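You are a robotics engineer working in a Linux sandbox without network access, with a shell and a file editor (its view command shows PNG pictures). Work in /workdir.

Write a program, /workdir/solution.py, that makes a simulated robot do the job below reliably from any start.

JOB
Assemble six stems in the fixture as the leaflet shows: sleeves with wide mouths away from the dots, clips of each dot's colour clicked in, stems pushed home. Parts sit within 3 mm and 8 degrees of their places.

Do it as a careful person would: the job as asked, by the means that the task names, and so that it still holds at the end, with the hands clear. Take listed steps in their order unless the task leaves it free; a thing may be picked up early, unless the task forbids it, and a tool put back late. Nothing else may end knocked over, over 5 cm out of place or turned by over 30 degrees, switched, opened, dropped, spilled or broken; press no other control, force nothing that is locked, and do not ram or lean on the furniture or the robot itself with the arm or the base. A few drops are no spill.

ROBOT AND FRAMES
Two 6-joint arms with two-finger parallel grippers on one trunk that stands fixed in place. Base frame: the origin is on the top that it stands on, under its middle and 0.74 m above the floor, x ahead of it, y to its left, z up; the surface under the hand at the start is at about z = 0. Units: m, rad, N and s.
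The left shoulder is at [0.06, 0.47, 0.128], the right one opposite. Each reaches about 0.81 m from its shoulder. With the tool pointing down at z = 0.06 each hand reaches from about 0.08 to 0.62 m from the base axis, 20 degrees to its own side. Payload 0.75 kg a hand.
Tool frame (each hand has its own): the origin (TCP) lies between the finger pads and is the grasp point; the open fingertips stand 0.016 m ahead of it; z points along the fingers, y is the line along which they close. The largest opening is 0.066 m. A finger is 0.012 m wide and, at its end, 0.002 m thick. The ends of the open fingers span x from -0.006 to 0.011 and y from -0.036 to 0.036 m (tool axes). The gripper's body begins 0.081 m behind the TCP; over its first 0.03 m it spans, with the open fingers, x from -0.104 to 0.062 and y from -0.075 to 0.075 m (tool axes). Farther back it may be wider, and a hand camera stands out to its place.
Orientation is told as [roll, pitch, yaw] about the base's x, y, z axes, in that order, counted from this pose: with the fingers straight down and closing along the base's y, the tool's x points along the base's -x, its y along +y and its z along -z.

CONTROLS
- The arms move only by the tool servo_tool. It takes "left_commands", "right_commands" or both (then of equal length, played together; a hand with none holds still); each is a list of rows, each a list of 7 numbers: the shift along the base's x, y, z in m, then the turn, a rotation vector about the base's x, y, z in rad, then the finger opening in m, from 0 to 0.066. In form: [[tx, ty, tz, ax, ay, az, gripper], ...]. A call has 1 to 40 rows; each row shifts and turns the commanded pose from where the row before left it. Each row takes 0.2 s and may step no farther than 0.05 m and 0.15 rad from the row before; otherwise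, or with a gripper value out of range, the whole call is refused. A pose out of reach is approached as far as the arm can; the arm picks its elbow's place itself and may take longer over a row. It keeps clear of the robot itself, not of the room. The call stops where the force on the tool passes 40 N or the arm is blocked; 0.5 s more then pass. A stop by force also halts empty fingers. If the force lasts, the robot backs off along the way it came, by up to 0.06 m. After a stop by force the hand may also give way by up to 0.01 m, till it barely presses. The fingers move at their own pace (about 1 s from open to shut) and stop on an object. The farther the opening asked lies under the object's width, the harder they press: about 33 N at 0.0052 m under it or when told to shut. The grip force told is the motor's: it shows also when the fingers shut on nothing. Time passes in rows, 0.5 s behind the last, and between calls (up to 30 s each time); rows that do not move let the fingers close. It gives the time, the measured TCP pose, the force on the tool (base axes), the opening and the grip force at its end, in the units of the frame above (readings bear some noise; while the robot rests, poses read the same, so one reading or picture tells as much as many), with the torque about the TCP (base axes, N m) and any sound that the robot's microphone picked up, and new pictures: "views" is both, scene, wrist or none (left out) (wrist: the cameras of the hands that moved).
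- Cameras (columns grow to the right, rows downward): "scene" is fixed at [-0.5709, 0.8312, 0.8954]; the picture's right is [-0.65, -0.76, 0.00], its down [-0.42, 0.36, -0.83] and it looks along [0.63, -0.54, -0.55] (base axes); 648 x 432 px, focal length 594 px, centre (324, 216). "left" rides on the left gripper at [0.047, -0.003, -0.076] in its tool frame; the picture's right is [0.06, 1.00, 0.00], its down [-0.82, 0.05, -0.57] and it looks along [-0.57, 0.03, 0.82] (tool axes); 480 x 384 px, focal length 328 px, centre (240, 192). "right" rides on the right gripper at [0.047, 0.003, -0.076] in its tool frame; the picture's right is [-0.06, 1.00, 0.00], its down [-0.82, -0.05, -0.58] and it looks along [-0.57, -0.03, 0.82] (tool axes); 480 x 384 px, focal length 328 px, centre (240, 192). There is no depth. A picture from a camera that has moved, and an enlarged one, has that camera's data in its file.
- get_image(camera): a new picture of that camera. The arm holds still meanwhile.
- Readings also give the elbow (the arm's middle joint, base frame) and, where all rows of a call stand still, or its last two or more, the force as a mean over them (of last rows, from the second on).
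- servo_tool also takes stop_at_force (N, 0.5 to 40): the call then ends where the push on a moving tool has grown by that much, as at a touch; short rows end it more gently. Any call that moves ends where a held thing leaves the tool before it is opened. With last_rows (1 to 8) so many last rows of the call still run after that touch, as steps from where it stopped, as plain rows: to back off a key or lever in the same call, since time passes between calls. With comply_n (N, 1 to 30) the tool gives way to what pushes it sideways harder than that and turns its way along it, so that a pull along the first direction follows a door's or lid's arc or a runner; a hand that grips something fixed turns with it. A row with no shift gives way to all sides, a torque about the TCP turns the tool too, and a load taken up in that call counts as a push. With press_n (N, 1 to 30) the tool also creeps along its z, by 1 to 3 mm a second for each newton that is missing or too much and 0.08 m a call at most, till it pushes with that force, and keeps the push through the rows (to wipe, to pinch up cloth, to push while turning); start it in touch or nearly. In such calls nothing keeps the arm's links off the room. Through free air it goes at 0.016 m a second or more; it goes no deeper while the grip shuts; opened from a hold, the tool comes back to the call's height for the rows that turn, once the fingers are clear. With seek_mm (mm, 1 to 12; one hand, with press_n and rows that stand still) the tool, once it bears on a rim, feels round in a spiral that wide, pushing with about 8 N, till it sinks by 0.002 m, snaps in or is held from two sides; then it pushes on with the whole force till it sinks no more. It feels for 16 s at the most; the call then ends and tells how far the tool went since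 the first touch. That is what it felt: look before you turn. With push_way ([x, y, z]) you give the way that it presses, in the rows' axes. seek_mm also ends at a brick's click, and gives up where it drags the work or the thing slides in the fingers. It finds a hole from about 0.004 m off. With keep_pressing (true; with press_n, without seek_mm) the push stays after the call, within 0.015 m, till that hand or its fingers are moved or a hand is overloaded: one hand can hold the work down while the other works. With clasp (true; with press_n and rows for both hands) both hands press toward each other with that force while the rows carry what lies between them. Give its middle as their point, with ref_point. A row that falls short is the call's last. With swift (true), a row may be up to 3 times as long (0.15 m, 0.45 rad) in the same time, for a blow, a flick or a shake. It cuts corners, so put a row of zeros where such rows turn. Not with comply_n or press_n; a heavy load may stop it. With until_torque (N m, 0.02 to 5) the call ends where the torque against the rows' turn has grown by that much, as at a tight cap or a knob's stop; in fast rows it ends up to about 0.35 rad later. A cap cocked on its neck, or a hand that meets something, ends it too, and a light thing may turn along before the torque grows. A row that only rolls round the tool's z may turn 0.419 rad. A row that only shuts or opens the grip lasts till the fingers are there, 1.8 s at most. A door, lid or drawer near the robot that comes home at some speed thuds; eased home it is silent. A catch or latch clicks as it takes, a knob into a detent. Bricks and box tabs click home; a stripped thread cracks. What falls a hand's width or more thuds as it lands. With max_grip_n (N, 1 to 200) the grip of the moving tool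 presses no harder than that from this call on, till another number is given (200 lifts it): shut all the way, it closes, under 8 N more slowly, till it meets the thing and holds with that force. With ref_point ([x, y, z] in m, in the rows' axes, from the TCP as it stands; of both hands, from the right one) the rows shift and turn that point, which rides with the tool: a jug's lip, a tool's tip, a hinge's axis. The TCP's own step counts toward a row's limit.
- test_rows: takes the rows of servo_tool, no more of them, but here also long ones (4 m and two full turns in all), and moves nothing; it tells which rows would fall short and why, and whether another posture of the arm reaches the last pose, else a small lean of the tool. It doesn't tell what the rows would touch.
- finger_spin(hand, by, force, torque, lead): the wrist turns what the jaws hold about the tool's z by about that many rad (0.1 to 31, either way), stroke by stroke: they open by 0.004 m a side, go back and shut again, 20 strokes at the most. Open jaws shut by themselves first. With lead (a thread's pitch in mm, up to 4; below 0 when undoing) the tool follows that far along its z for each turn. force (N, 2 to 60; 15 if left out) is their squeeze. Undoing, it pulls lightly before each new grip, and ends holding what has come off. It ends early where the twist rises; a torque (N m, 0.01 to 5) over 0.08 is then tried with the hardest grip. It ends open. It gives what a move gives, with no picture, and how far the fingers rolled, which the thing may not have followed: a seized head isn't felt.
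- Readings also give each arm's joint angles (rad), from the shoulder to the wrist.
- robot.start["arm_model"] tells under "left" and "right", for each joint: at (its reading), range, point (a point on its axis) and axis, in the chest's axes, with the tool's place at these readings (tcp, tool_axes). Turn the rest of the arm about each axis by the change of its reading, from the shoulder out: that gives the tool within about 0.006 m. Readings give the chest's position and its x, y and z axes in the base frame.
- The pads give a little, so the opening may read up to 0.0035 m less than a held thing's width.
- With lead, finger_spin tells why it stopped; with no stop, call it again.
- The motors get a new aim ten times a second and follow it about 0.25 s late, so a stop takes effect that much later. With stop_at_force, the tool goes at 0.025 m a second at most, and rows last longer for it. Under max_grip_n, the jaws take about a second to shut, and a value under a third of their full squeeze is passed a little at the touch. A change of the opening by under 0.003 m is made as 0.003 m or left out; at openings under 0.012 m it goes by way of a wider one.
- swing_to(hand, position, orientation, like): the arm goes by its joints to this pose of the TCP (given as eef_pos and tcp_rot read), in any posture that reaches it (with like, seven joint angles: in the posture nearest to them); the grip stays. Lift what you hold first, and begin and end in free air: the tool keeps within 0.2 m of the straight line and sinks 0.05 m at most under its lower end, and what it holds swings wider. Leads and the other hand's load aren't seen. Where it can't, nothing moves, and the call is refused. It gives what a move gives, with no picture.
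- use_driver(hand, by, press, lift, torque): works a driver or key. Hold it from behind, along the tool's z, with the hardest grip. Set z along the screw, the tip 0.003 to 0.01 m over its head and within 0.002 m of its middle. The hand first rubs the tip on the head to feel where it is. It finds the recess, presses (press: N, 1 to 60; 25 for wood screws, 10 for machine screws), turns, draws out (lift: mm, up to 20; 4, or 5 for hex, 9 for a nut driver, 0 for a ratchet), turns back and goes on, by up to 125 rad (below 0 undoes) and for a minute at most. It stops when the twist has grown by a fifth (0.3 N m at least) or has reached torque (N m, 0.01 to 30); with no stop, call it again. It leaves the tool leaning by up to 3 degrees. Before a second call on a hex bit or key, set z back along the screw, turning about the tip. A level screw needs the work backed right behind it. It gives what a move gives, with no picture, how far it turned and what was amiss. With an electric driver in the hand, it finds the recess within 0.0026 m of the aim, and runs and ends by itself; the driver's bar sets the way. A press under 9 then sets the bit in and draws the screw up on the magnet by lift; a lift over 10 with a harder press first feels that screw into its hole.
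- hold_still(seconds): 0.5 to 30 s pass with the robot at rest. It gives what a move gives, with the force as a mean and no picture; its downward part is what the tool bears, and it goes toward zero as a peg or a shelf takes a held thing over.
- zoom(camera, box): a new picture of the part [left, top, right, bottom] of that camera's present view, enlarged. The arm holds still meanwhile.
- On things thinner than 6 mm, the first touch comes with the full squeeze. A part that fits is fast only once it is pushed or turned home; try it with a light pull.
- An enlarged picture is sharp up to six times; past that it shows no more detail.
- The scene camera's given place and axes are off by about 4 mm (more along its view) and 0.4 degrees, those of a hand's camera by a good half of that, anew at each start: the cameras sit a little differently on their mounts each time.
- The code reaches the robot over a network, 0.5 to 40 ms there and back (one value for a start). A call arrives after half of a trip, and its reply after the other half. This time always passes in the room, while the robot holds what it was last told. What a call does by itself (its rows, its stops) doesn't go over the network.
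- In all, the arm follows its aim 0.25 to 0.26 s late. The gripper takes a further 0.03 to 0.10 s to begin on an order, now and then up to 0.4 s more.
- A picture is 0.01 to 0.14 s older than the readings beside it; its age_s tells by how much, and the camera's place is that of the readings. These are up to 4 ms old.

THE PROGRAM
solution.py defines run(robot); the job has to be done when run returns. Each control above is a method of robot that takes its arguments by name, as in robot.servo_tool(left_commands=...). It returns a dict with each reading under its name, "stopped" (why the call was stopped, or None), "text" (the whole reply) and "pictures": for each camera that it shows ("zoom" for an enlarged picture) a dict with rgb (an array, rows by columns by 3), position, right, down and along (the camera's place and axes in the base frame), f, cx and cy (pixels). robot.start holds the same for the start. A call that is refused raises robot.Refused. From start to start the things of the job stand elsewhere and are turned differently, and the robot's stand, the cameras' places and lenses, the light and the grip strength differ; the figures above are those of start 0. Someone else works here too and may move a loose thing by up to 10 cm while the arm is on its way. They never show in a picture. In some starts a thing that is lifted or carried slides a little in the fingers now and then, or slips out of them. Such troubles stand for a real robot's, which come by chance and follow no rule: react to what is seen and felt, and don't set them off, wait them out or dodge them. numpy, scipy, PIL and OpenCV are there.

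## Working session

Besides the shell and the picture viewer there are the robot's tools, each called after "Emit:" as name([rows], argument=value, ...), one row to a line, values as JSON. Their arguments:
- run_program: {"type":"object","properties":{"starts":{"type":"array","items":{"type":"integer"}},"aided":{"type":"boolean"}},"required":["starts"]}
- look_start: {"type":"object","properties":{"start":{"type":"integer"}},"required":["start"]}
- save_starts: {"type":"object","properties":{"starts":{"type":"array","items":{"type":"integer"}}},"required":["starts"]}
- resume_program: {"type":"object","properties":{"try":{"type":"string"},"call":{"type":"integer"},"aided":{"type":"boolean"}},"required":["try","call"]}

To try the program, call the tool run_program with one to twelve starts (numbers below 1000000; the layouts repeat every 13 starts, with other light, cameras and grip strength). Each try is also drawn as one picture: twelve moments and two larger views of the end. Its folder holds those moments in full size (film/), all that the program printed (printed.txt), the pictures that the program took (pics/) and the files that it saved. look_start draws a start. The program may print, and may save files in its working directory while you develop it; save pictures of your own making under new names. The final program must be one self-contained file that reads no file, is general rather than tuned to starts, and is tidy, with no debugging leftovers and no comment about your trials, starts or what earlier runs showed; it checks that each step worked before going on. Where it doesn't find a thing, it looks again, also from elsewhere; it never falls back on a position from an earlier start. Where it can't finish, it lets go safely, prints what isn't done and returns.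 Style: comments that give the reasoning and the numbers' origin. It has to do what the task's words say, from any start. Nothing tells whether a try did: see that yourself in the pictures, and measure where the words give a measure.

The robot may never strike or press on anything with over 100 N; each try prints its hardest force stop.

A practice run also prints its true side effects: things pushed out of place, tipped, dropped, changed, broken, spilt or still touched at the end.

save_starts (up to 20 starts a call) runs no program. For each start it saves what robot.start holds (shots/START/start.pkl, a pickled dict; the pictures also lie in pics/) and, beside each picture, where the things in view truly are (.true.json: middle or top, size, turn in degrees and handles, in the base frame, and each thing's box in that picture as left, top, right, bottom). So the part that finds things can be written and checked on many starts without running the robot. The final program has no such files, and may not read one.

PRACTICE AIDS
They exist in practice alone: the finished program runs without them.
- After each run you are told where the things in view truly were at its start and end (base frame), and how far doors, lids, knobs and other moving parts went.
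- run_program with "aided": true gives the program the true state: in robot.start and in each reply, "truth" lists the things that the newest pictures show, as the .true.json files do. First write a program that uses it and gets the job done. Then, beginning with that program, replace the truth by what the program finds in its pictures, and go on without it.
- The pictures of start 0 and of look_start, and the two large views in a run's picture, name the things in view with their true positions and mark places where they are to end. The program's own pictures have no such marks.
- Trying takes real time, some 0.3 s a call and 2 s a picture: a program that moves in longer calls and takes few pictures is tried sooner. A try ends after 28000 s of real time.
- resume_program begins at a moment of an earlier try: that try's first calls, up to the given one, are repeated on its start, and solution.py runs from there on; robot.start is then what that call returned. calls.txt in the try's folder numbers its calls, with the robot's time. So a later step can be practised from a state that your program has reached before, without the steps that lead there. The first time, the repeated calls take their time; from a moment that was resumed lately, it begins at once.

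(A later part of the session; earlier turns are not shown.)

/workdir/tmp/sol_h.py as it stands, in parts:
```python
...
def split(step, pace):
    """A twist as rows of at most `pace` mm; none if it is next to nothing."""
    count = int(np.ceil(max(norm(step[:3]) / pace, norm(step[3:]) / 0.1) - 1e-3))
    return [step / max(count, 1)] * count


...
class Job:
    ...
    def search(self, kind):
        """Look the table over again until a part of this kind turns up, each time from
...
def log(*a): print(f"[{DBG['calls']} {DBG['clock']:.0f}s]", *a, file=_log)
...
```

```bash
cd /workdir; cat > tmp/seats.py <<'E'
import re, sys, glob
def num(s): return [float(x) for x in re.findall(r'-?\d+\.?\d*', s)]
for f in sorted(sum([glob.glob(f'runs/{a}_start*/log.txt') for a in sys.argv[1:]], [])):
    L = [l.rstrip() for l in open(f) if '   match' not in l]
    i = 0
    while i < len(L):
        if re.search(r'lean \[[ -]*0\. +[12]\. +-4\.\]', L[i]):
            # find the go before
            j = i
            while ' go (' not in L[j]: j -= 1
            g = num(L[j].split(' go ')[1]); side = L[i-1].split(']', 1)[1].split()[0]
            seq = [(g[6], -2.5 - g[7], 5 + g[8])]
            k = i
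            while k < len(L) and (' lean ' in L[k] or (k + 1 < len(L) and ' lean ' in L[k + 1])):
                if ' lean ' in L[k]:
                    h = num(L[k].split('(')[-1]); seq.append((h[0] - g[0], -2.5 - (h[1] - g[1]), 5 + h[2] - g[2]))
                k += 1
            out = next((l.split(']', 1)[1].strip() for l in L[k:] if 'MISHAP' in l or 'STEP' in l), 'end')
            w = re.findall(r' w([\d.]+)', L[k-2])
            print(f[5:17], L[j].split()[0], side, f'x{g[0]:.0f} p{g[4]:.0f}', ' '.join(f'({a:.1f},{b:.1f},{c:.1f})' for a, b, c in seq), w, out[:50] if 'MISHAP' in out else '')
            i = k
        i += 1
E
python3 tmp/seats.py 079 080
```

```text
079_start301 [86 r x-121 p5 (0.4,0.6,5.2) (0.6,-0.3,4.4) (0.4,-0.2,0.2) ['28.1'] 
079_start301 [224 r x-73 p-17 (2.0,-3.0,7.3) (1.8,-3.2,3.7) (1.9,-3.5,3.6) (1.9,-3.7,3.5) (2.1,-4.0,3.3) (2.1,-4.3,3.1) (2.2,-4.5,3.2) ['28.0'] MISHAP the sleeve is caught on the posts
079_start301 [237 r x-72 p-9 (1.4,0.1,6.3) (1.3,0.3,1.7) (1.3,0.2,0.8) ['28.0'] 
079_start301 [260 r x-24 p-3 (0.3,-0.2,5.2) (0.3,-0.2,3.0) (0.6,-0.2,0.1) ['28.0'] 
079_start301 [285 r x23 p2 (0.8,-0.8,6.2) (1.1,-0.5,2.4) (0.9,-0.7,0.5) ['28.0'] 
079_start301 [308 r x72 p-10 (0.2,-0.2,7.0) (0.8,-0.2,3.3) (1.0,-0.2,0.3) ['28.0'] 
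079_start301 [333 r x120 p16 (0.5,-1.4,8.3) (0.7,-1.2,3.4) (0.6,-1.3,2.1) (0.6,-1.2,2.0) ['27.8'] 
079_start311 [85 l x-120 p2 (0.3,-0.5,7.9) (0.0,-0.4,7.9) (0.1,-0.5,7.2) (0.0,-0.5,7.1) (-0.6,-0.8,3.8) (-0.8,-1.0,0.3) ['28.1'] 
079_start311 [247 r x-73 p-6 (0.9,-0.6,6.6) (0.8,-0.7,3.7) (0.8,-0.8,0.5) ['28.1'] 
079_start311 [274 r x-25 p2 (0.3,-1.0,6.7) (0.4,-0.8,3.8) (0.5,-0.7,0.6) ['28.1'] 
079_start311 [299 r x23 p10 (0.4,-1.0,6.9) (0.9,-0.7,2.8) (0.7,-0.7,1.2) (0.7,-0.6,1.2) ['28.1'] 
079_start311 [324 r x71 p24 (0.7,-0.8,5.5) (1.5,-0.7,1.6) (1.2,-0.6,1.1) (1.1,-0.5,0.5) ['28.1'] 
079_start311 [368 r x119 p24 (0.8,-1.5,8.2) (0.9,-1.3,5.1) (0.8,-1.2,1.6) (0.8,-0.9,0.3) ['28.1'] 
080_start311 [84 l x-120 p2 (-1.5,-0.3,7.1) (-1.8,-0.2,7.2) (-1.8,-0.2,7.2) (-1.9,-0.2,6.9) (-1.7,-0.6,3.7) (-1.8,-0.8,2.0) (-1.4,-1.0,1.0) ['28.1'] 
080_start311 [197 r x-73 p-6 (0.5,-0.6,6.6) (0.5,-1.0,6.2) (0.5,-0.9,1.4) (0.4,-0.8,0.4) ['28.1'] 
080_start311 [224 r x-24 p2 (1.7,-1.6,6.5) (1.6,-1.5,5.8) (1.6,-1.5,5.7) (1.8,-1.3,5.6) (2.5,-1.4,5.2) (2.5,-1.4,5.2) (2.6,-1.4,5.1) ['24.5'] MISHAP the sleeve is caught on the posts
080_start311 [260 r x-24 p-3 (1.8,-0.5,6.1) (1.8,0.0,4.2) (1.6,-0.3,1.7) (1.6,-0.3,1.7) ['27.7'] 
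080_start311 [290 r x24 p10 (0.3,-0.7,7.6) (0.9,-0.5,2.7) (0.8,-0.5,2.1) (0.7,-0.5,2.1) ['27.4'] 
080_start311 [315 r x71 p24 (0.1,0.5,6.1) (0.2,-0.5,4.8) (-0.2,-0.4,1.3) (-0.1,-0.3,1.2) ['28.1'] 
080_start311 [361 r x119 p23 (1.1,-0.8,6.4) (1.0,-1.4,3.5) (0.5,-0.9,1.1) (0.6,-1.0,1.1) ['28.1'] 
080_start311 [726 r x-25 p10 (1.0,-0.6,6.6) (1.2,-0.5,3.1) (1.0,-0.4,0.5) ['28.1'] 
080_start312 [92 l x-119 p36 (-0.6,-0.4,9.5) (-1.0,-0.4,10.1) (-1.2,-0.4,10.0) (-1.4,-0.5,10.0) (-1.8,-1.2,5.8) (-0.9,-6.9,-0.7) ['29.0'] MISHAP the sleeve is caught on the posts
080_start312 [128 l x-120 p-6 (-0.2,-1.3,7.4) (-0.1,-1.3,7.7) (-0.1,-1.3,7.6) (-0.2,-1.3,6.7) (-0.1,-2.0,2.8) (0.2,-4.7,0.0) ['28.0'] MISHAP the sleeve is caught on the posts
080_start312 [140 l x-120 p-13 (0.3,-1.2,6.8) (0.4,-1.2,6.8) (0.3,-1.2,6.5) (0.0,-1.1,6.1) (0.0,-2.9,1.9) (0.0,-5.1,-0.2) ['28.3'] MISHAP the sleeve is caught on the posts
080_start312 [171 l x-119 p28 (-0.3,-0.2,7.4) (-0.3,-0.3,7.5) (-0.4,-0.4,7.6) (-0.8,-2.1,5.2) (-1.2,-5.5,-0.2) ['24.5'] MISHAP the sleeve is caught on the posts
080_start312 [206 l x-119 p-29 (-0.2,-1.0,7.3) (-0.3,-1.1,7.3) (-0.4,-1.1,7.3) (-0.4,-1.1,7.3) (-0.8,-2.4,2.5) (-0.4,-3.7,1.1) (-0.1,-8.8,-4.8) ['28.0'] MISHAP the sleeve is caught on the posts
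080_start312 [243 l x-120 p22 (-0.3,-0.3,6.5) (-0.4,-0.4,6.8) (-0.3,-0.4,6.7) (-0.4,-0.6,6.0) (-0.1,-2.4,1.7) (0.1,-4.5,-0.5) ['28.3'] MISHAP the sleeve is caught on the posts
080_start312 [255 l x-120 p19 (-0.2,-0.6,6.6) (-0.5,-0.7,6.8) (-0.5,-0.7,6.9) (-0.6,-0.9,6.8) (-0.8,-2.8,2.3) (0.0,-6.1,-1.2) ['28.0'] MISHAP the sleeve is caught on the posts
080_start312 [286 l x-120 p5 (0.2,-0.6,7.7) (0.2,-0.6,7.4) (0.4,-0.3,6.9) (0.5,-0.3,6.7) (-0.1,-2.1,2.4) (0.0,-2.5,0.8) ['28.0'] 
080_start312 [396 r x-73 p6 (0.8,-0.3,6.0) (0.9,-0.3,2.6) (1.1,-0.4,-0.1) ['28.0'] 
080_start312 [419 r x-24 p2 (0.5,-0.5,6.6) (0.9,-0.5,1.3) (0.9,-0.6,0.5) ['28.0'] 
080_start312 [443 r x24 p10 (0.3,-0.3,6.8) (0.3,-0.2,2.4) (0.7,-0.6,0.6) ['28.0'] 
080_start312 [467 r x72 p17 (1.8,-0.4,6.8) (2.1,-0.5,2.8) (2.0,-0.7,1.1) (2.0,-0.7,1.1) ['28.0'] 
080_start312 [533 r x120 p24 (0.7,0.8,5.1) (0.4,0.3,1.6) (0.6,0.0,0.6) ['28.0'] 
080_start313 [89 r x-121 p5 (0.6,-0.5,7.4) (0.4,-0.4,0.9) ['27.9'] 
080_start313 [206 r x-72 p5 (1.1,-0.2,6.9) (1.4,0.0,4.5) (1.3,0.0,1.5) (1.2,-0.2,0.4) ['27.9'] 
080_start313 [240 r x-25 p2 (0.5,-0.9,6.5) (1.0,-0.7,2.7) (1.0,-0.4,1.2) (1.0,-0.7,0.0) ['27.9'] 
080_start313 [268 r x23 p10 (0.9,-0.8,6.9) (1.1,-0.8,3.8) (0.9,-0.9,0.8) ['27.9'] 
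080_start313 [294 r x72 p24 (0.2,-0.7,6.1) (0.4,-0.5,4.2) (0.1,-0.4,1.0) ['27.9'] 
080_start313 [337 r x119 p24 (0.6,-0.6,6.1) (0.6,-0.7,5.8) (0.1,-0.4,1.8) (0.3,-0.7,1.2) (0.4,-0.8,0.0) ['27.9'] 
080_start314 [87 r x-120 p5 (0.6,0.1,4.9) (0.9,-0.1,3.2) (0.8,0.1,-0.2) ['27.9'] 
080_start314 [235 r x-72 p-11 (0.9,-0.3,5.6) (1.1,-0.2,3.2) (1.0,-0.0,0.2) ['27.9'] 
080_start314 [258 r x-24 p-3 (0.8,0.1,5.5) (0.4,0.2,4.6) (0.8,0.2,0.0) ['27.9'] 
080_start314 [282 r x23 p2 (1.0,-0.8,6.5) (0.8,-0.6,1.7) (1.0,-0.6,0.5) ['27.9'] 
080_start314 [306 r x72 p-11 (1.2,0.1,5.2) (1.4,0.4,1.9) (1.3,0.4,0.4) ['27.9'] 
080_start314 [331 r x119 p17 (0.4,-2.2,8.2) (0.9,-2.8,3.5) (0.9,-2.8,3.5) (0.9,-2.9,3.4) (0.9,-3.1,3.3) (0.8,-3.0,3.3) (0.9,-3.5,1.9) ['28.1'] MISHAP the sleeve is caught on the posts
080_start314 [344 r x120 p7 (0.1,0.2,5.3) (0.4,0.1,1.1) (0.5,0.0,-0.6) ['27.9'] MISHAP the sleeve does not sit in its cradle
080_start314 [375 r x119 p-24 (1.2,0.2,5.0) (1.2,0.4,2.2) (1.2,0.3,0.3) ['27.9'] 
080_start315 [79 r x-121 p-6 (0.1,-0.4,6.0) (0.2,-1.1,3.2) (0.1,-1.1,0.4) ['28.1'] 
080_start315 [181 r x-73 p5 (0.3,-0.5,6.0) (0.6,-0.2,3.1) (0.5,-0.3,0.0) ['28.1'] 
080_start315 [205 r x-24 p2 (0.4,-0.4,5.9) (0.4,-0.7,1.7) (0.6,-0.5,-0.5) ['28.1'] 
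080_start315 [232 r x24 p-11 (-0.2,0.4,6.2) (0.1,0.7,1.9) (-0.1,0.5,1.6) ['27.0'] MISHAP the sleeve does not sit in its cradle
080_start315 [256 r x24 p14 (0.9,0.3,5.9) (1.0,0.4,1.4) (0.9,0.3,0.5) ['27.7'] 
080_start315 [281 r x71 p17 (0.6,-0.7,6.3) (1.0,-0.7,3.8) (0.9,-0.9,0.3) ['28.1'] 
080_start315 [375 r x119 p23 (0.9,-0.7,7.0) (1.1,-0.4,2.8) (0.8,-0.3,-0.1) ['28.1'] 
080_start316 [81 r x-121 p-3 (0.9,-0.8,4.5) (1.0,-0.4,1.6) (1.1,-0.8,-0.4) ['28.1'] 
080_start316 [186 r x-73 p-6 (0.2,-0.5,5.6) (0.4,-0.8,3.7) (0.3,-0.7,-0.6) ['28.1'] 
080_start316 [209 r x-24 p4 (-0.8,-0.8,7.8) (-0.1,-1.0,4.2) (0.1,-1.1,1.0) ['28.1'] 
080_start316 [232 r x24 p1 (0.1,-1.0,6.0) (0.1,-1.0,2.7) (0.2,-1.3,-0.5) ['28.1'] 
080_start316 [256 r x71 p10 (1.0,-1.2,6.1) (1.1,-1.0,3.6) (1.0,-0.9,-0.2) ['28.1'] 
080_start316 [301 r x119 p17 (0.5,-1.2,6.0) (1.0,-1.1,3.6) (0.4,-1.2,-0.4) ['28.1'] 
080_start324 [91 r x-121 p-6 (0.4,-0.8,6.2) (0.2,-0.5,2.2) (0.2,-0.6,1.4) (0.4,-0.8,0.3) ['28.1'] 
080_start324 [213 l x-71 p2 (0.1,-1.0,6.3) (-0.2,-1.0,6.4) (-0.3,-1.0,6.1) (-0.7,-1.1,5.3) (-1.1,-1.7,1.1) (-1.2,-1.7,0.9) ['28.1'] 
080_start324 [241 r x-24 p2 (0.8,-0.7,6.4) (0.6,-0.6,0.9) ['28.1'] 
080_start324 [265 r x23 p9 (0.8,-0.7,6.6) (0.7,-0.6,3.3) (0.5,-0.7,0.7) ['28.1'] 
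080_start324 [291 r x71 p23 (0.2,-0.9,5.8) (0.4,-0.6,0.7) ['28.1'] 
080_start324 [333 r x119 p24 (0.9,-1.4,6.1) (0.5,-0.7,3.5) (0.7,-0.8,-0.7) ['28.1'] 
080_start337 [81 l x-120 p2 (-1.3,-0.8,8.4) (-1.3,-0.7,8.2) (-1.3,-0.7,8.0) (-1.2,-0.6,7.8) (-1.6,-1.2,2.7) (-1.4,-1.3,2.2) (-1.2,-1.4,1.3) ['27.8'] 
080_start337 [194 r x-72 p-6 (0.3,-0.4,7.0) (0.2,-0.3,2.8) (0.2,-0.1,1.4) (0.1,-0.2,1.4) ['27.4'] 
080_start337 [231 r x-24 p2 (0.4,-0.9,6.4) (0.5,-0.6,1.7) (0.6,-0.6,0.4) ['27.8'] 
080_start337 [255 r x23 p9 (0.4,-0.7,6.8) (0.4,-0.5,5.0) (0.5,-0.4,1.9) (0.5,-0.3,1.8) ['27.8'] 
080_start337 [280 r x72 p24 (1.6,-0.4,5.3) (1.5,0.1,0.2) ['27.4'] MISHAP the sleeve does not sit in its cradle
080_start337 [307 r x72 p-23 (0.7,-1.1,5.1) (0.8,-1.1,4.3) (0.7,-0.8,-0.1) ['27.8'] 
080_start337 [374 r x119 p24 (0.8,-0.7,5.6) (0.9,-0.8,5.5) (1.0,-0.7,0.9) ['27.8'] 
```

```bash
cd /workdir; python3 tmp/seats.py 06? 07? 080 > tmp/seats.txt; wc -l tmp/seats.txt; python3 - <<'E'
import re
for l in open('/workdir/tmp/seats.txt'):
    t = re.findall(r'\(([-\d.]+),([-\d.]+),([-\d.]+)\)', l)
    y, x, z = map(float, t[-1])
    if 'start312' in l: continue
    if z > 2.5 or x < -2.2 or 'sleeve' in l: print(l.rstrip()[:210])
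E
```

```text
320 tmp/seats.txt
060_start221 [88 l x-119 p36 (0.5,-0.7,8.4) (0.2,-0.7,8.9) (0.1,-0.8,8.9) (-0.1,-0.8,8.8) (-0.3,-2.2,3.0) ['28.0']
060_start221 [260 r x24 p10 (0.9,-0.7,6.0) (0.7,-0.6,2.6) (0.7,-0.7,2.5) ['27.0'] MISHAP the sleeve does not sit in its cradle
060_start221 [311 r x71 p15 (0.9,0.4,6.8) (1.0,-1.2,3.7) (0.9,-1.1,3.6) (-0.5,-1.7,1.4) (-0.4,-1.7,1.3) ['24.3'] MISHAP the sleeve does not sit in its cradle
060_start222 [277 r x72 p24 (1.8,-1.1,5.8) (-0.1,-1.5,1.2) (-0.3,-1.7,0.1) ['24.3'] MISHAP the sleeve does not sit in its cradle
060_start222 [328 l x72 p19 (-0.6,-0.6,8.2) (-1.4,-0.8,7.4) (-1.5,-0.8,7.4) (-1.8,-0.8,7.2) (-2.4,-0.9,3.6) ['27.9']
060_start223 [306 r x120 p17 (1.2,-0.3,6.1) (1.6,0.0,1.3) (1.5,0.0,1.1) ['27.3'] MISHAP the sleeve does not sit in its cradle
060_start227 [114 l x-120 p-22 (-0.8,-0.9,8.4) (-0.9,-0.9,8.4) (-1.0,-1.0,8.4) (-1.3,-1.0,8.3) (-1.3,-1.9,3.5) ['28.1']
060_start228 [311 r x119 p-18 (1.7,-0.2,9.8) (1.7,-1.8,9.8) (1.8,-2.2,9.7) (2.1,-2.5,9.4) (2.1,-2.8,9.2) ['24.3'] MISHAP the sleeve is caught on the posts
060_start228 [348 r x119 p16 (1.0,-1.2,7.6) (0.9,-0.7,2.9) (0.9,-0.9,2.6) ['27.4'] MISHAP the sleeve does not sit in its cradle
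064_start233 [85 l x-119 p2 (0.0,-0.6,7.3) (-0.2,-0.6,7.4) (-0.5,-0.6,6.1) (-0.6,-0.6,5.6) (-0.9,-1.1,1.5) ['27.4'] MISHAP the sleeve does not sit in its cradle
064_start234 [95 l x-120 p34 (0.6,-0.1,8.3) (0.2,-0.2,8.4) (0.3,-0.3,8.4) (-0.3,-0.3,8.3) (-0.7,-0.7,4.9) ['27.9'] MISHAP the sleeve is caught on the posts
064_start238 [261 r x72 p10 (1.2,-1.0,7.3) (1.6,-0.7,3.7) (1.6,-1.0,1.8) (1.6,-1.1,1.6) ['27.4'] MISHAP the sleeve does not sit in its cradle
064_start240 [110 l x-120 p21 (-1.4,-0.7,8.6) (-1.5,-0.8,8.8) (-1.5,-0.8,8.7) (-1.6,-0.8,8.6) (-1.5,-1.2,5.8) ['27.9'] MISHAP the sleeve is caught on the posts
064_start240 [122 l x-120 p22 (-1.6,-0.1,7.1) (-1.7,-0.1,7.3) (-1.5,-0.2,7.2) (-1.4,-0.3,7.1) (-2.0,-1.4,3.5) ['27.9'] MISHAP the sleeve does not sit in its cradle
064_start243 [317 r x120 p24 (1.4,-0.5,6.3) (1.8,-0.2,4.3) (2.0,0.1,0.6) ['27.3'] MISHAP the sleeve does not sit in its cradle
070_start241 [391 r x72 p12 (0.1,-0.5,5.6) (0.3,-0.4,4.9) (0.4,-0.3,-0.4) ['27.9'] MISHAP no sleeve is to be found
071_start241 [403 l x24 p5 (-0.9,0.1,7.9) (-1.3,0.0,7.3) (-1.2,0.0,7.1) (-1.2,0.1,6.6) (-1.7,-0.2,3.4) ['27.9']
071_start241 [480 r x71 p3 (0.2,-0.8,6.6) (0.5,-0.8,4.4) (0.8,-0.7,1.0) ['27.9'] MISHAP no sleeve is to be found
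075_start246 [81 l x-119 p3 (0.3,-0.2,8.2) (0.1,-0.2,7.8) (-0.1,-0.2,7.6) (-0.2,-0.2,7.5) (-1.2,-0.9,5.8) ['24.3'] MISHAP the sleeve is caught on the posts
075_start246 [116 l x-120 p-14 (0.5,-0.7,9.3) (-0.2,-0.6,8.7) (-0.3,-0.7,8.7) (-0.7,-0.7,8.7) (-1.2,-0.8,6.8) ['27.8'] MISHAP the sleeve is caught on the posts
075_start246 [128 l x-119 p-16 (0.1,-0.9,7.6) (0.0,-0.8,7.2) (-0.2,-0.9,7.3) (-0.5,-0.8,7.2) (-0.8,-0.9,4.8) ['28.2'] MISHAP the sleeve is caught on the posts
075_start246 [160 l x-120 p21 (-0.3,-0.3,7.9) (-0.7,-0.3,8.1) (-0.8,-0.6,8.2) (-1.2,-0.6,8.1) (-1.3,-1.1,3.8) ['28.2']
075_start247 [89 l x-120 p35 (-0.6,-0.2,7.9) (-0.8,-0.2,8.1) (-0.8,-0.3,8.1) (-0.9,-0.3,7.6) (-0.8,-1.0,4.1) ['28.0'] MISHAP the sleeve is caught on the posts
075_start253 [175 l x-119 p-22 (-0.2,-1.3,6.1) (0.0,-1.4,6.2) (-0.3,-1.3,6.0) (-0.5,-1.5,5.9) (-0.7,-2.4,0.9) ['28.1']
075_start255 [240 r x-24 p5 (0.3,-0.5,7.7) (0.4,-0.5,3.8) (0.3,-0.5,3.4) (0.3,-0.5,3.1) (0.3,-0.6,3.0) ['27.5']
079_start301 [224 r x-73 p-17 (2.0,-3.0,7.3) (1.8,-3.2,3.7) (1.9,-3.5,3.6) (1.9,-3.7,3.5) (2.1,-4.0,3.3) (2.1,-4.3,3.1) (2.2,-4.5,3.2) ['28.0'] MISHAP the sleeve is caught on the posts
080_start311 [224 r x-24 p2 (1.7,-1.6,6.5) (1.6,-1.5,5.8) (1.6,-1.5,5.7) (1.8,-1.3,5.6) (2.5,-1.4,5.2) (2.5,-1.4,5.2) (2.6,-1.4,5.1) ['24.5'] MISHAP the sleeve is caught on the posts
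080_start314 [331 r x119 p17 (0.4,-2.2,8.2) (0.9,-2.8,3.5) (0.9,-2.8,3.5) (0.9,-2.9,3.4) (0.9,-3.1,3.3) (0.8,-3.0,3.3) (0.9,-3.5,1.9) ['28.1'] MISHAP the sleeve is caught on the posts
080_start314 [344 r x120 p7 (0.1,0.2,5.3) (0.4,0.1,1.1) (0.5,0.0,-0.6) ['27.9'] MISHAP the sleeve does not sit in its cradle
080_start315 [232 r x24 p-11 (-0.2,0.4,6.2) (0.1,0.7,1.9) (-0.1,0.5,1.6) ['27.0'] MISHAP the sleeve does not sit in its cradle
080_start337 [280 r x72 p24 (1.6,-0.4,5.3) (1.5,0.1,0.2) ['27.4'] MISHAP the sleeve does not sit in its cradle
```

```bash
cd /workdir; for p in "311 1512" "324 1584" "337 1928"; do set -- $p; echo == $1; sed -n "$(($2-22)),$(($2+25))p" runs/080_start$1/log.txt | grep -v "   match" | cut -c1-260; done
```

```text
== 311
[401 648s]   r 1 [-0.7 -0.9 -5.9] g0  -> [298.  -17.3  79.3] F [-2.5, -3.8, 18.8] w0.0 {'heard': 'snap'}
[401 648s]   lean [-0. -0. -4.] (-71.8,-8.1,59.7|1.4,-6.8,-90.0)
[402 650s]   r 5 [ 4.3  7.6 65.7] g0  -> [298.8 -16.2 106.4] F [-0.9, -0.1, -4.0] w0.0 
[402 650s]   go (-71.8,-8.1,84.7|1.4,-6.8,-90.0) off [0.9 1.2 2.1]
[402 650s] CHECKPOINT clip2 402
[402 650s] STEP clip 2 real 690s
[402 650s]  CHOSE ('green clip', '(-192.0,-322.1,20.0|0.0,0.0,-74.5)', 'right', 5.5, '(-2.5,0.0,0.5|0.0,-30.0,180.0)', 'square')
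[402 650s]   VIA None (-70.9,-6.9,86.8|1.5,-6.7,-90.1) (-69.4,-130.5,89.0|0.1,0.0,-96.0)
[403 653s]   r 7 [  -1.  -125.7   -4.1] g66  -> [ 299.2 -138.3  115.4] F [4.4, 8.0, 0.4] w65.9 
[403 653s]   go (-69.4,-130.5,89.0|0.1,0.0,-96.0) off [0.2 2.1 8.3]
[404 660s]   r 31 [-113.4 -221.3   -5.4] g66  -> [ 188.  -361.   117.3] F [4.8, 0.9, 2.3] w65.9 
[404 660s]   go (-182.0,-358.4,90.0|0.0,-30.0,105.5) off [ 1.6 -0.6  6.5]
[405 660s]   located (-192.4,-322.6,20.0|-0.0,-0.0,-71.5) score 0.68 hand (-180.4,-358.9,96.4|1.1,-28.3,105.4)
[406 662s]   r 5 [ -7.7  24.9 -51.7] g66  -> [ 182.7 -337.    65.2] F [1.7, -0.7, 3.4] w65.9 
[406 662s]   go (-188.4,-334.5,46.5|-0.0,-30.0,108.5) off [ 2.3 -0.5 -2.3]
[407 662s]   located (-192.1,-322.7,20.0|0.2,-0.0,-72.4) score 0.56 hand (-186.2,-335.0,44.2|0.2,-30.2,108.2)
[408 663s]   r 4 [ -4.4   7.  -10. ] g24  -> [ 181.  -335.1   64.1] F [3.2, -2.7, 1.8] w24.5 {'right hand out of reach, approached as far as the arm can': "row 2 (row 2: the arm would meet the robot's body; short by 0.004 m and 0.0 rad)"}
[408 663s] MISHAP the right arm did not get there
[409 665s]   r 5 [ 12.5 -25.5  50.8] g24  -> [ 186.7 -358.5  111.6] F [-0.3, 1.1, -4.7] w24.5 
[409 665s]   go (-179.1,-358.6,90.0|0.3,-30.0,108.3) off [-3.2  2.5  0.4]
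[410 669s]   r 15 [116.1  24.7  84.3] g66  -> [ 306.9 -337.1  194.6] F [-5.1, -3.3, -2.1] w65.9 
[410 669s]   go (-60.1,-331.7,179.4|0.0,0.0,180.0) off [ 3.5 -2.9 -3.1]
[413 669s]  known [('red clip', [-240, -178], -73, 0, 0.75), ('green clip', [-207, -287], -73, 0, 0.72), ('blue clip', [-228, -214], -73, 0, 0.78), ('stem', [188, 423], -6, 0, 0.78), ('stem', [58, 229], -89, 0, 0.76), ('stem', [-21, 343], -94, 0, 0.76), ('stem
[413 669s]  CHOSE ('green clip', '(-206.5,-286.6,20.0|0.0,0.0,-73.6)', 'right', 1.2, '(1.3,0.0,-0.7|0.0,-15.0,0.0)', 'SHUNT')
[414 679s]   r 38 [-150.4   58.8  -86.1] g66  -> [ 159.7 -276.6  112.5] F [2.1, 0.7, 3.0] w65.9 
[414 679s]   go (-211.5,-269.7,90.0|-0.0,-15.0,-73.6) off [0.3 0.  2.1]
== 324
[367 633s]   lean [-0. -0. -4.] (-72.4,-8.3,60.6|-0.8,-6.7,-88.1)
[368 634s]   r 1 [-0.5 -0.8 -5.9] g0  -> [298.  -17.4  80. ] F [1.7, 2.6, 16.1] w0.0 
[368 634s]   lean [-0. -0. -4.] (-72.1,-8.1,60.2|-0.8,-6.7,-88.1)
[369 634s]   r 1 [-0.5 -0.9 -5.9] g0  -> [298.  -17.2  79.5] F [1.5, 5.6, 21.0] w0.0 {'heard': 'snap'}
[369 634s]   lean [-0. -0. -4.] (-72.1,-7.9,59.7|-0.7,-6.6,-88.1)
[370 636s]   r 5 [ 3.6  6.9 63.7] g0  -> [298.6 -17.3 102.8] F [0.4, 0.2, -4.0] w0.0 
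[370 636s]   go (-72.1,-7.9,84.7|-0.7,-6.6,-88.1) off [ 0.6 -0.2 -1.8]
[370 636s] CHECKPOINT clip2 370
[370 636s] STEP clip 2 real 711s
[370 636s]  CHOSE ('green clip', '(-193.1,-322.0,20.0|0.0,0.0,-75.0)', 'right', 6.0, '(-2.5,0.0,0.5|0.0,-30.0,180.0)', 'square')
[371 643s]   r 31 [-114.4 -345.1    1.9] g66  -> [ 187.1 -360.5  127.5] F [4.5, 2.7, 0.5] w65.6 
[371 643s]   go (-183.4,-358.4,90.0|0.0,-30.0,105.0) off [ 1.7  0.1 16.8]
[372 643s]   located (-192.9,-322.4,20.0|0.2,-0.0,-72.7) score 0.72 hand (-181.7,-358.3,106.6|1.6,-28.0,105.0)
[373 645s]   r 5 [ -7.1  24.8 -62. ] g66  -> [ 181.2 -335.6   66.3] F [1.1, -1.0, 3.6] w65.6 
[373 645s]   go (-189.1,-334.3,46.5|0.0,-30.0,107.3) off [ 1.2  0.7 -1.1]
[374 645s]   located (-192.7,-322.9,20.0|0.2,0.1,-71.9) score 0.53 hand (-188.0,-333.5,45.4|0.3,-30.2,107.0)
[375 647s]   r 4 [ -3.    5.6 -11.1] g24  -> [ 181.  -335.1   64.8] F [1.0, -2.0, 2.6] w24.0 {'right hand out of reach, approached as far as the arm can': "row 2 (row 2: the arm would meet the robot's body; short by 0.004 m and 0.0 rad)"}
[375 647s] MISHAP the right arm did not get there
[376 648s]   r 5 [ 11.6 -25.4  50. ] g24  -> [ 185.9 -358.6  109. ] F [-0.2, 1.9, -4.3] w24.0 
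[376 648s]   go (-180.2,-358.5,90.0|0.0,-30.0,107.2) off [-3.2  2.2 -2.1]
[377 652s]   r 15 [113.8  27.2  79.1] g66  -> [ 301.5 -334.6  188. ] F [-4.6, -3.4, -2.9] w65.9 
[377 652s]   go (-63.4,-329.4,171.7|0.0,0.0,180.0) off [ 0.9 -2.7 -2. ]
[380 652s]  known [('red clip', [-240, -178], -74, 0, 0.74), ('green clip', [-207, -287], -73, 0, 0.72), ('blue clip', [-229, -214], -73, 0, 0.77), ('stem', [188, 421], -6, 0, 0.79), ('stem', [-21, 346], -94, 0, 0.73), ('stem', [57, 229], -89, 0, 0.77), ('stem
[380 652s]  CHOSE ('green clip', '(-207.4,-286.6,20.0|0.0,0.0,-73.5)', 'right', 1.2, '(1.3,0.0,-0.7|0.0,-15.0,0.0)', 'SHUNT')
[381 662s]   r 38 [-145.6   56.3  -79.6] g66  -> [ 159.6 -276.8  113.1] F [0.9, -0.1, 1.6] w65.9 
[381 662s]   go (-212.4,-269.7,90.0|0.0,-15.0,-73.5) off [ 1.  -0.3  2.8]
== 337
[412 724s]   r 1 [-0.9 -1.  -6. ] g0  -> [299.3 -16.4  78.5] F [-2.3, -3.1, 14.6] w0.0 {'heard': 'snap'}
[412 724s]   lean [-0. -0. -4.] (-69.6,-6.8,59.7|5.1,-6.4,-89.5)
[413 725s]   r 5 [ 3.6  7.  58.2] g0  -> [299.2 -15.9 103.3] F [0.0, 0.5, -3.8] w0.0 
[413 725s]   go (-69.6,-6.8,84.7|5.1,-6.4,-89.5) off [-0.1  0.6 -0.2]
[413 725s] CHECKPOINT clip2 413
[413 725s] STEP clip 2 real 814s
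[413 725s]  CHOSE ('green clip', '(-192.2,-321.6,20.0|0.0,0.0,-75.1)', 'right', 5.9, '(-2.5,0.0,0.5|0.0,-30.0,180.0)', 'square')
[413 725s]   VIA None (-69.7,-6.2,84.5|4.9,-6.1,-89.7) (-68.4,-131.0,88.8|0.1,-0.0,-96.2)
[414 728s]   r 7 [   0.3 -127.    -1.5] g66  -> [ 300.  -140.1  113.4] F [5.0, 7.8, 0.5] w66.0 
[414 728s]   go (-68.4,-131.0,88.8|0.1,-0.0,-96.2) off [-0.   0.6  6.6]
[415 736s]   r 33 [-114.6 -218.8   -3.8] g66  -> [ 187.8 -359.   118.4] F [1.7, 1.1, 2.0] w66.0 
[415 736s]   go (-182.5,-357.9,90.0|0.0,-30.0,104.9) off [1.8 0.8 8. ]
[416 736s]   located (-192.7,-322.7,20.0|-0.1,0.0,-72.7) score 0.65 hand (-180.7,-357.1,97.8|1.3,-28.3,105.0)
[417 738s]   r 5 [ -8.   23.2 -53.2] g66  -> [ 181.7 -337.2   68.3] F [0.0, -0.7, 3.9] w66.0 
[417 738s]   go (-189.0,-334.6,46.5|-0.0,-30.0,107.3) off [ 1.7 -0.9  1.1]
[418 738s]   located (-192.5,-322.6,20.0|0.2,0.0,-73.6) score 0.63 hand (-187.3,-335.6,47.6|0.6,-30.0,106.7)
[419 739s]   r 4 [ -3.8   7.8 -13.4] g24  -> [ 181.3 -335.7   65.5] F [1.4, -1.5, 2.8] w23.6 {'right hand out of reach, approached as far as the arm can': "row 2 (row 2: the arm would meet the robot's body; short by 0.004 m and 0.0 rad)"}
[419 739s] MISHAP the right arm did not get there
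[420 740s]   r 5 [ 11.5 -24.8  49.1] g24  -> [ 186.4 -359.7  107.7] F [-0.2, 1.3, -3.9] w23.6 
[420 740s]   go (-179.8,-358.9,90.0|0.2,-29.9,107.1) off [-2.8  1.  -3.1]
[421 742s]   r 6 [  63.6 -104.6   42.4] g66  -> [ 250.1 -464.6  151.6] F [-3.8, 1.5, -3.5] w66.0 
[421 742s]   go (-117.8,-467.5,131.4|0.0,-15.0,120.0) off [-0.3 -0.3 -0.3]
[422 742s]  known [('green clip', [-192, -323], -73, 0, 0.0), ('red clip', [-239, -178], -73, 0, 0.71), ('green clip', [-206, -287], -73, 0, 0.68), ('blue clip', [-229, -214], -73, 0, 0.72), ('stem', [189, 420], -6, 0, 0.79), ('stem', [-20, 342], -94, 0, 0.79)
[422 742s]  CHOSE ('green clip', '(-192.5,-322.6,20.0|0.0,0.0,-73.6)', 'right', 2.8, '(2.3,-0.0,0.3|0.0,28.0,180.0)', 'SHUNT')
[423 747s]   r 14 [-85.9 181.3 -44.4] g66  -> [ 166.  -287.3  107.3] F [-0.8, -4.9, -0.4] w66.0 
[423 747s]   go (-202.3,-289.3,90.0|0.0,28.0,106.4) off [-0.3 -0.1 -0.9]
[424 747s]   located (-192.3,-322.6,20.0|-0.3,-0.1,-72.8) score 0.69 hand (-202.6,-289.5,89.1|0.6,29.7,107.4)
[425 749s]   r 6 [  6.9 -25.9 -44. ] g66  -> [ 173.8 -308.4   67. ] F [-1.2, 0.3, 2.6] w66.0 
[425 749s]   go (-195.8,-311.4,46.8|0.0,28.0,107.2) off [1.  1.4 2. ]
[426 749s]   located (-191.9,-322.4,20.0|-0.2,0.0,-72.7) score 0.70 hand (-194.8,-310.0,49.1|-0.6,27.8,106.9)
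[427 751s]   r 5 [  1.5  -7.3 -14.6] g24  -> [ 174.9 -314.7   52.1] F [-0.5, 1.3, 2.6] w23.8 
[427 751s]   go (-193.4,-317.4,34.5|-0.0,28.0,107.3) off [-0.5  1.1 -0.3]
[428 752s]   r 2 [ 1.5 -4.2 -5.9] g24  -> [ 176.1 -318.4   46.5] F [-0.6, 1.9, 2.8] w23.8 
[428 752s]   go (-192.5,-320.6,28.3|-0.0,28.0,107.3) off [-0.3  0.6  0.3]
[429 753s]   r 4 [ 1.6 -4.5 -8.2] g24  -> [ 177.7 -322.9   39. ] F [-0.3, 1.3, 3.7] w23.8 
[429 753s]   go (-191.2,-324.6,20.3|-0.0,28.0,107.3) off [-0.  -0.   0.7]
[430 755s]   r 1 [0. 0. 0.] g0 {'max_grip_n': 8} -> [ 178.7 -324.6   38.1] F [1.0, 2.5, 2.2] w10.7 
[431 756s]   r 4 [ 1.6  2.6 18.9] g0  -> [ 179.3 -325.8   52.3] F [-0.6, -0.2, -4.5] w10.7 
```

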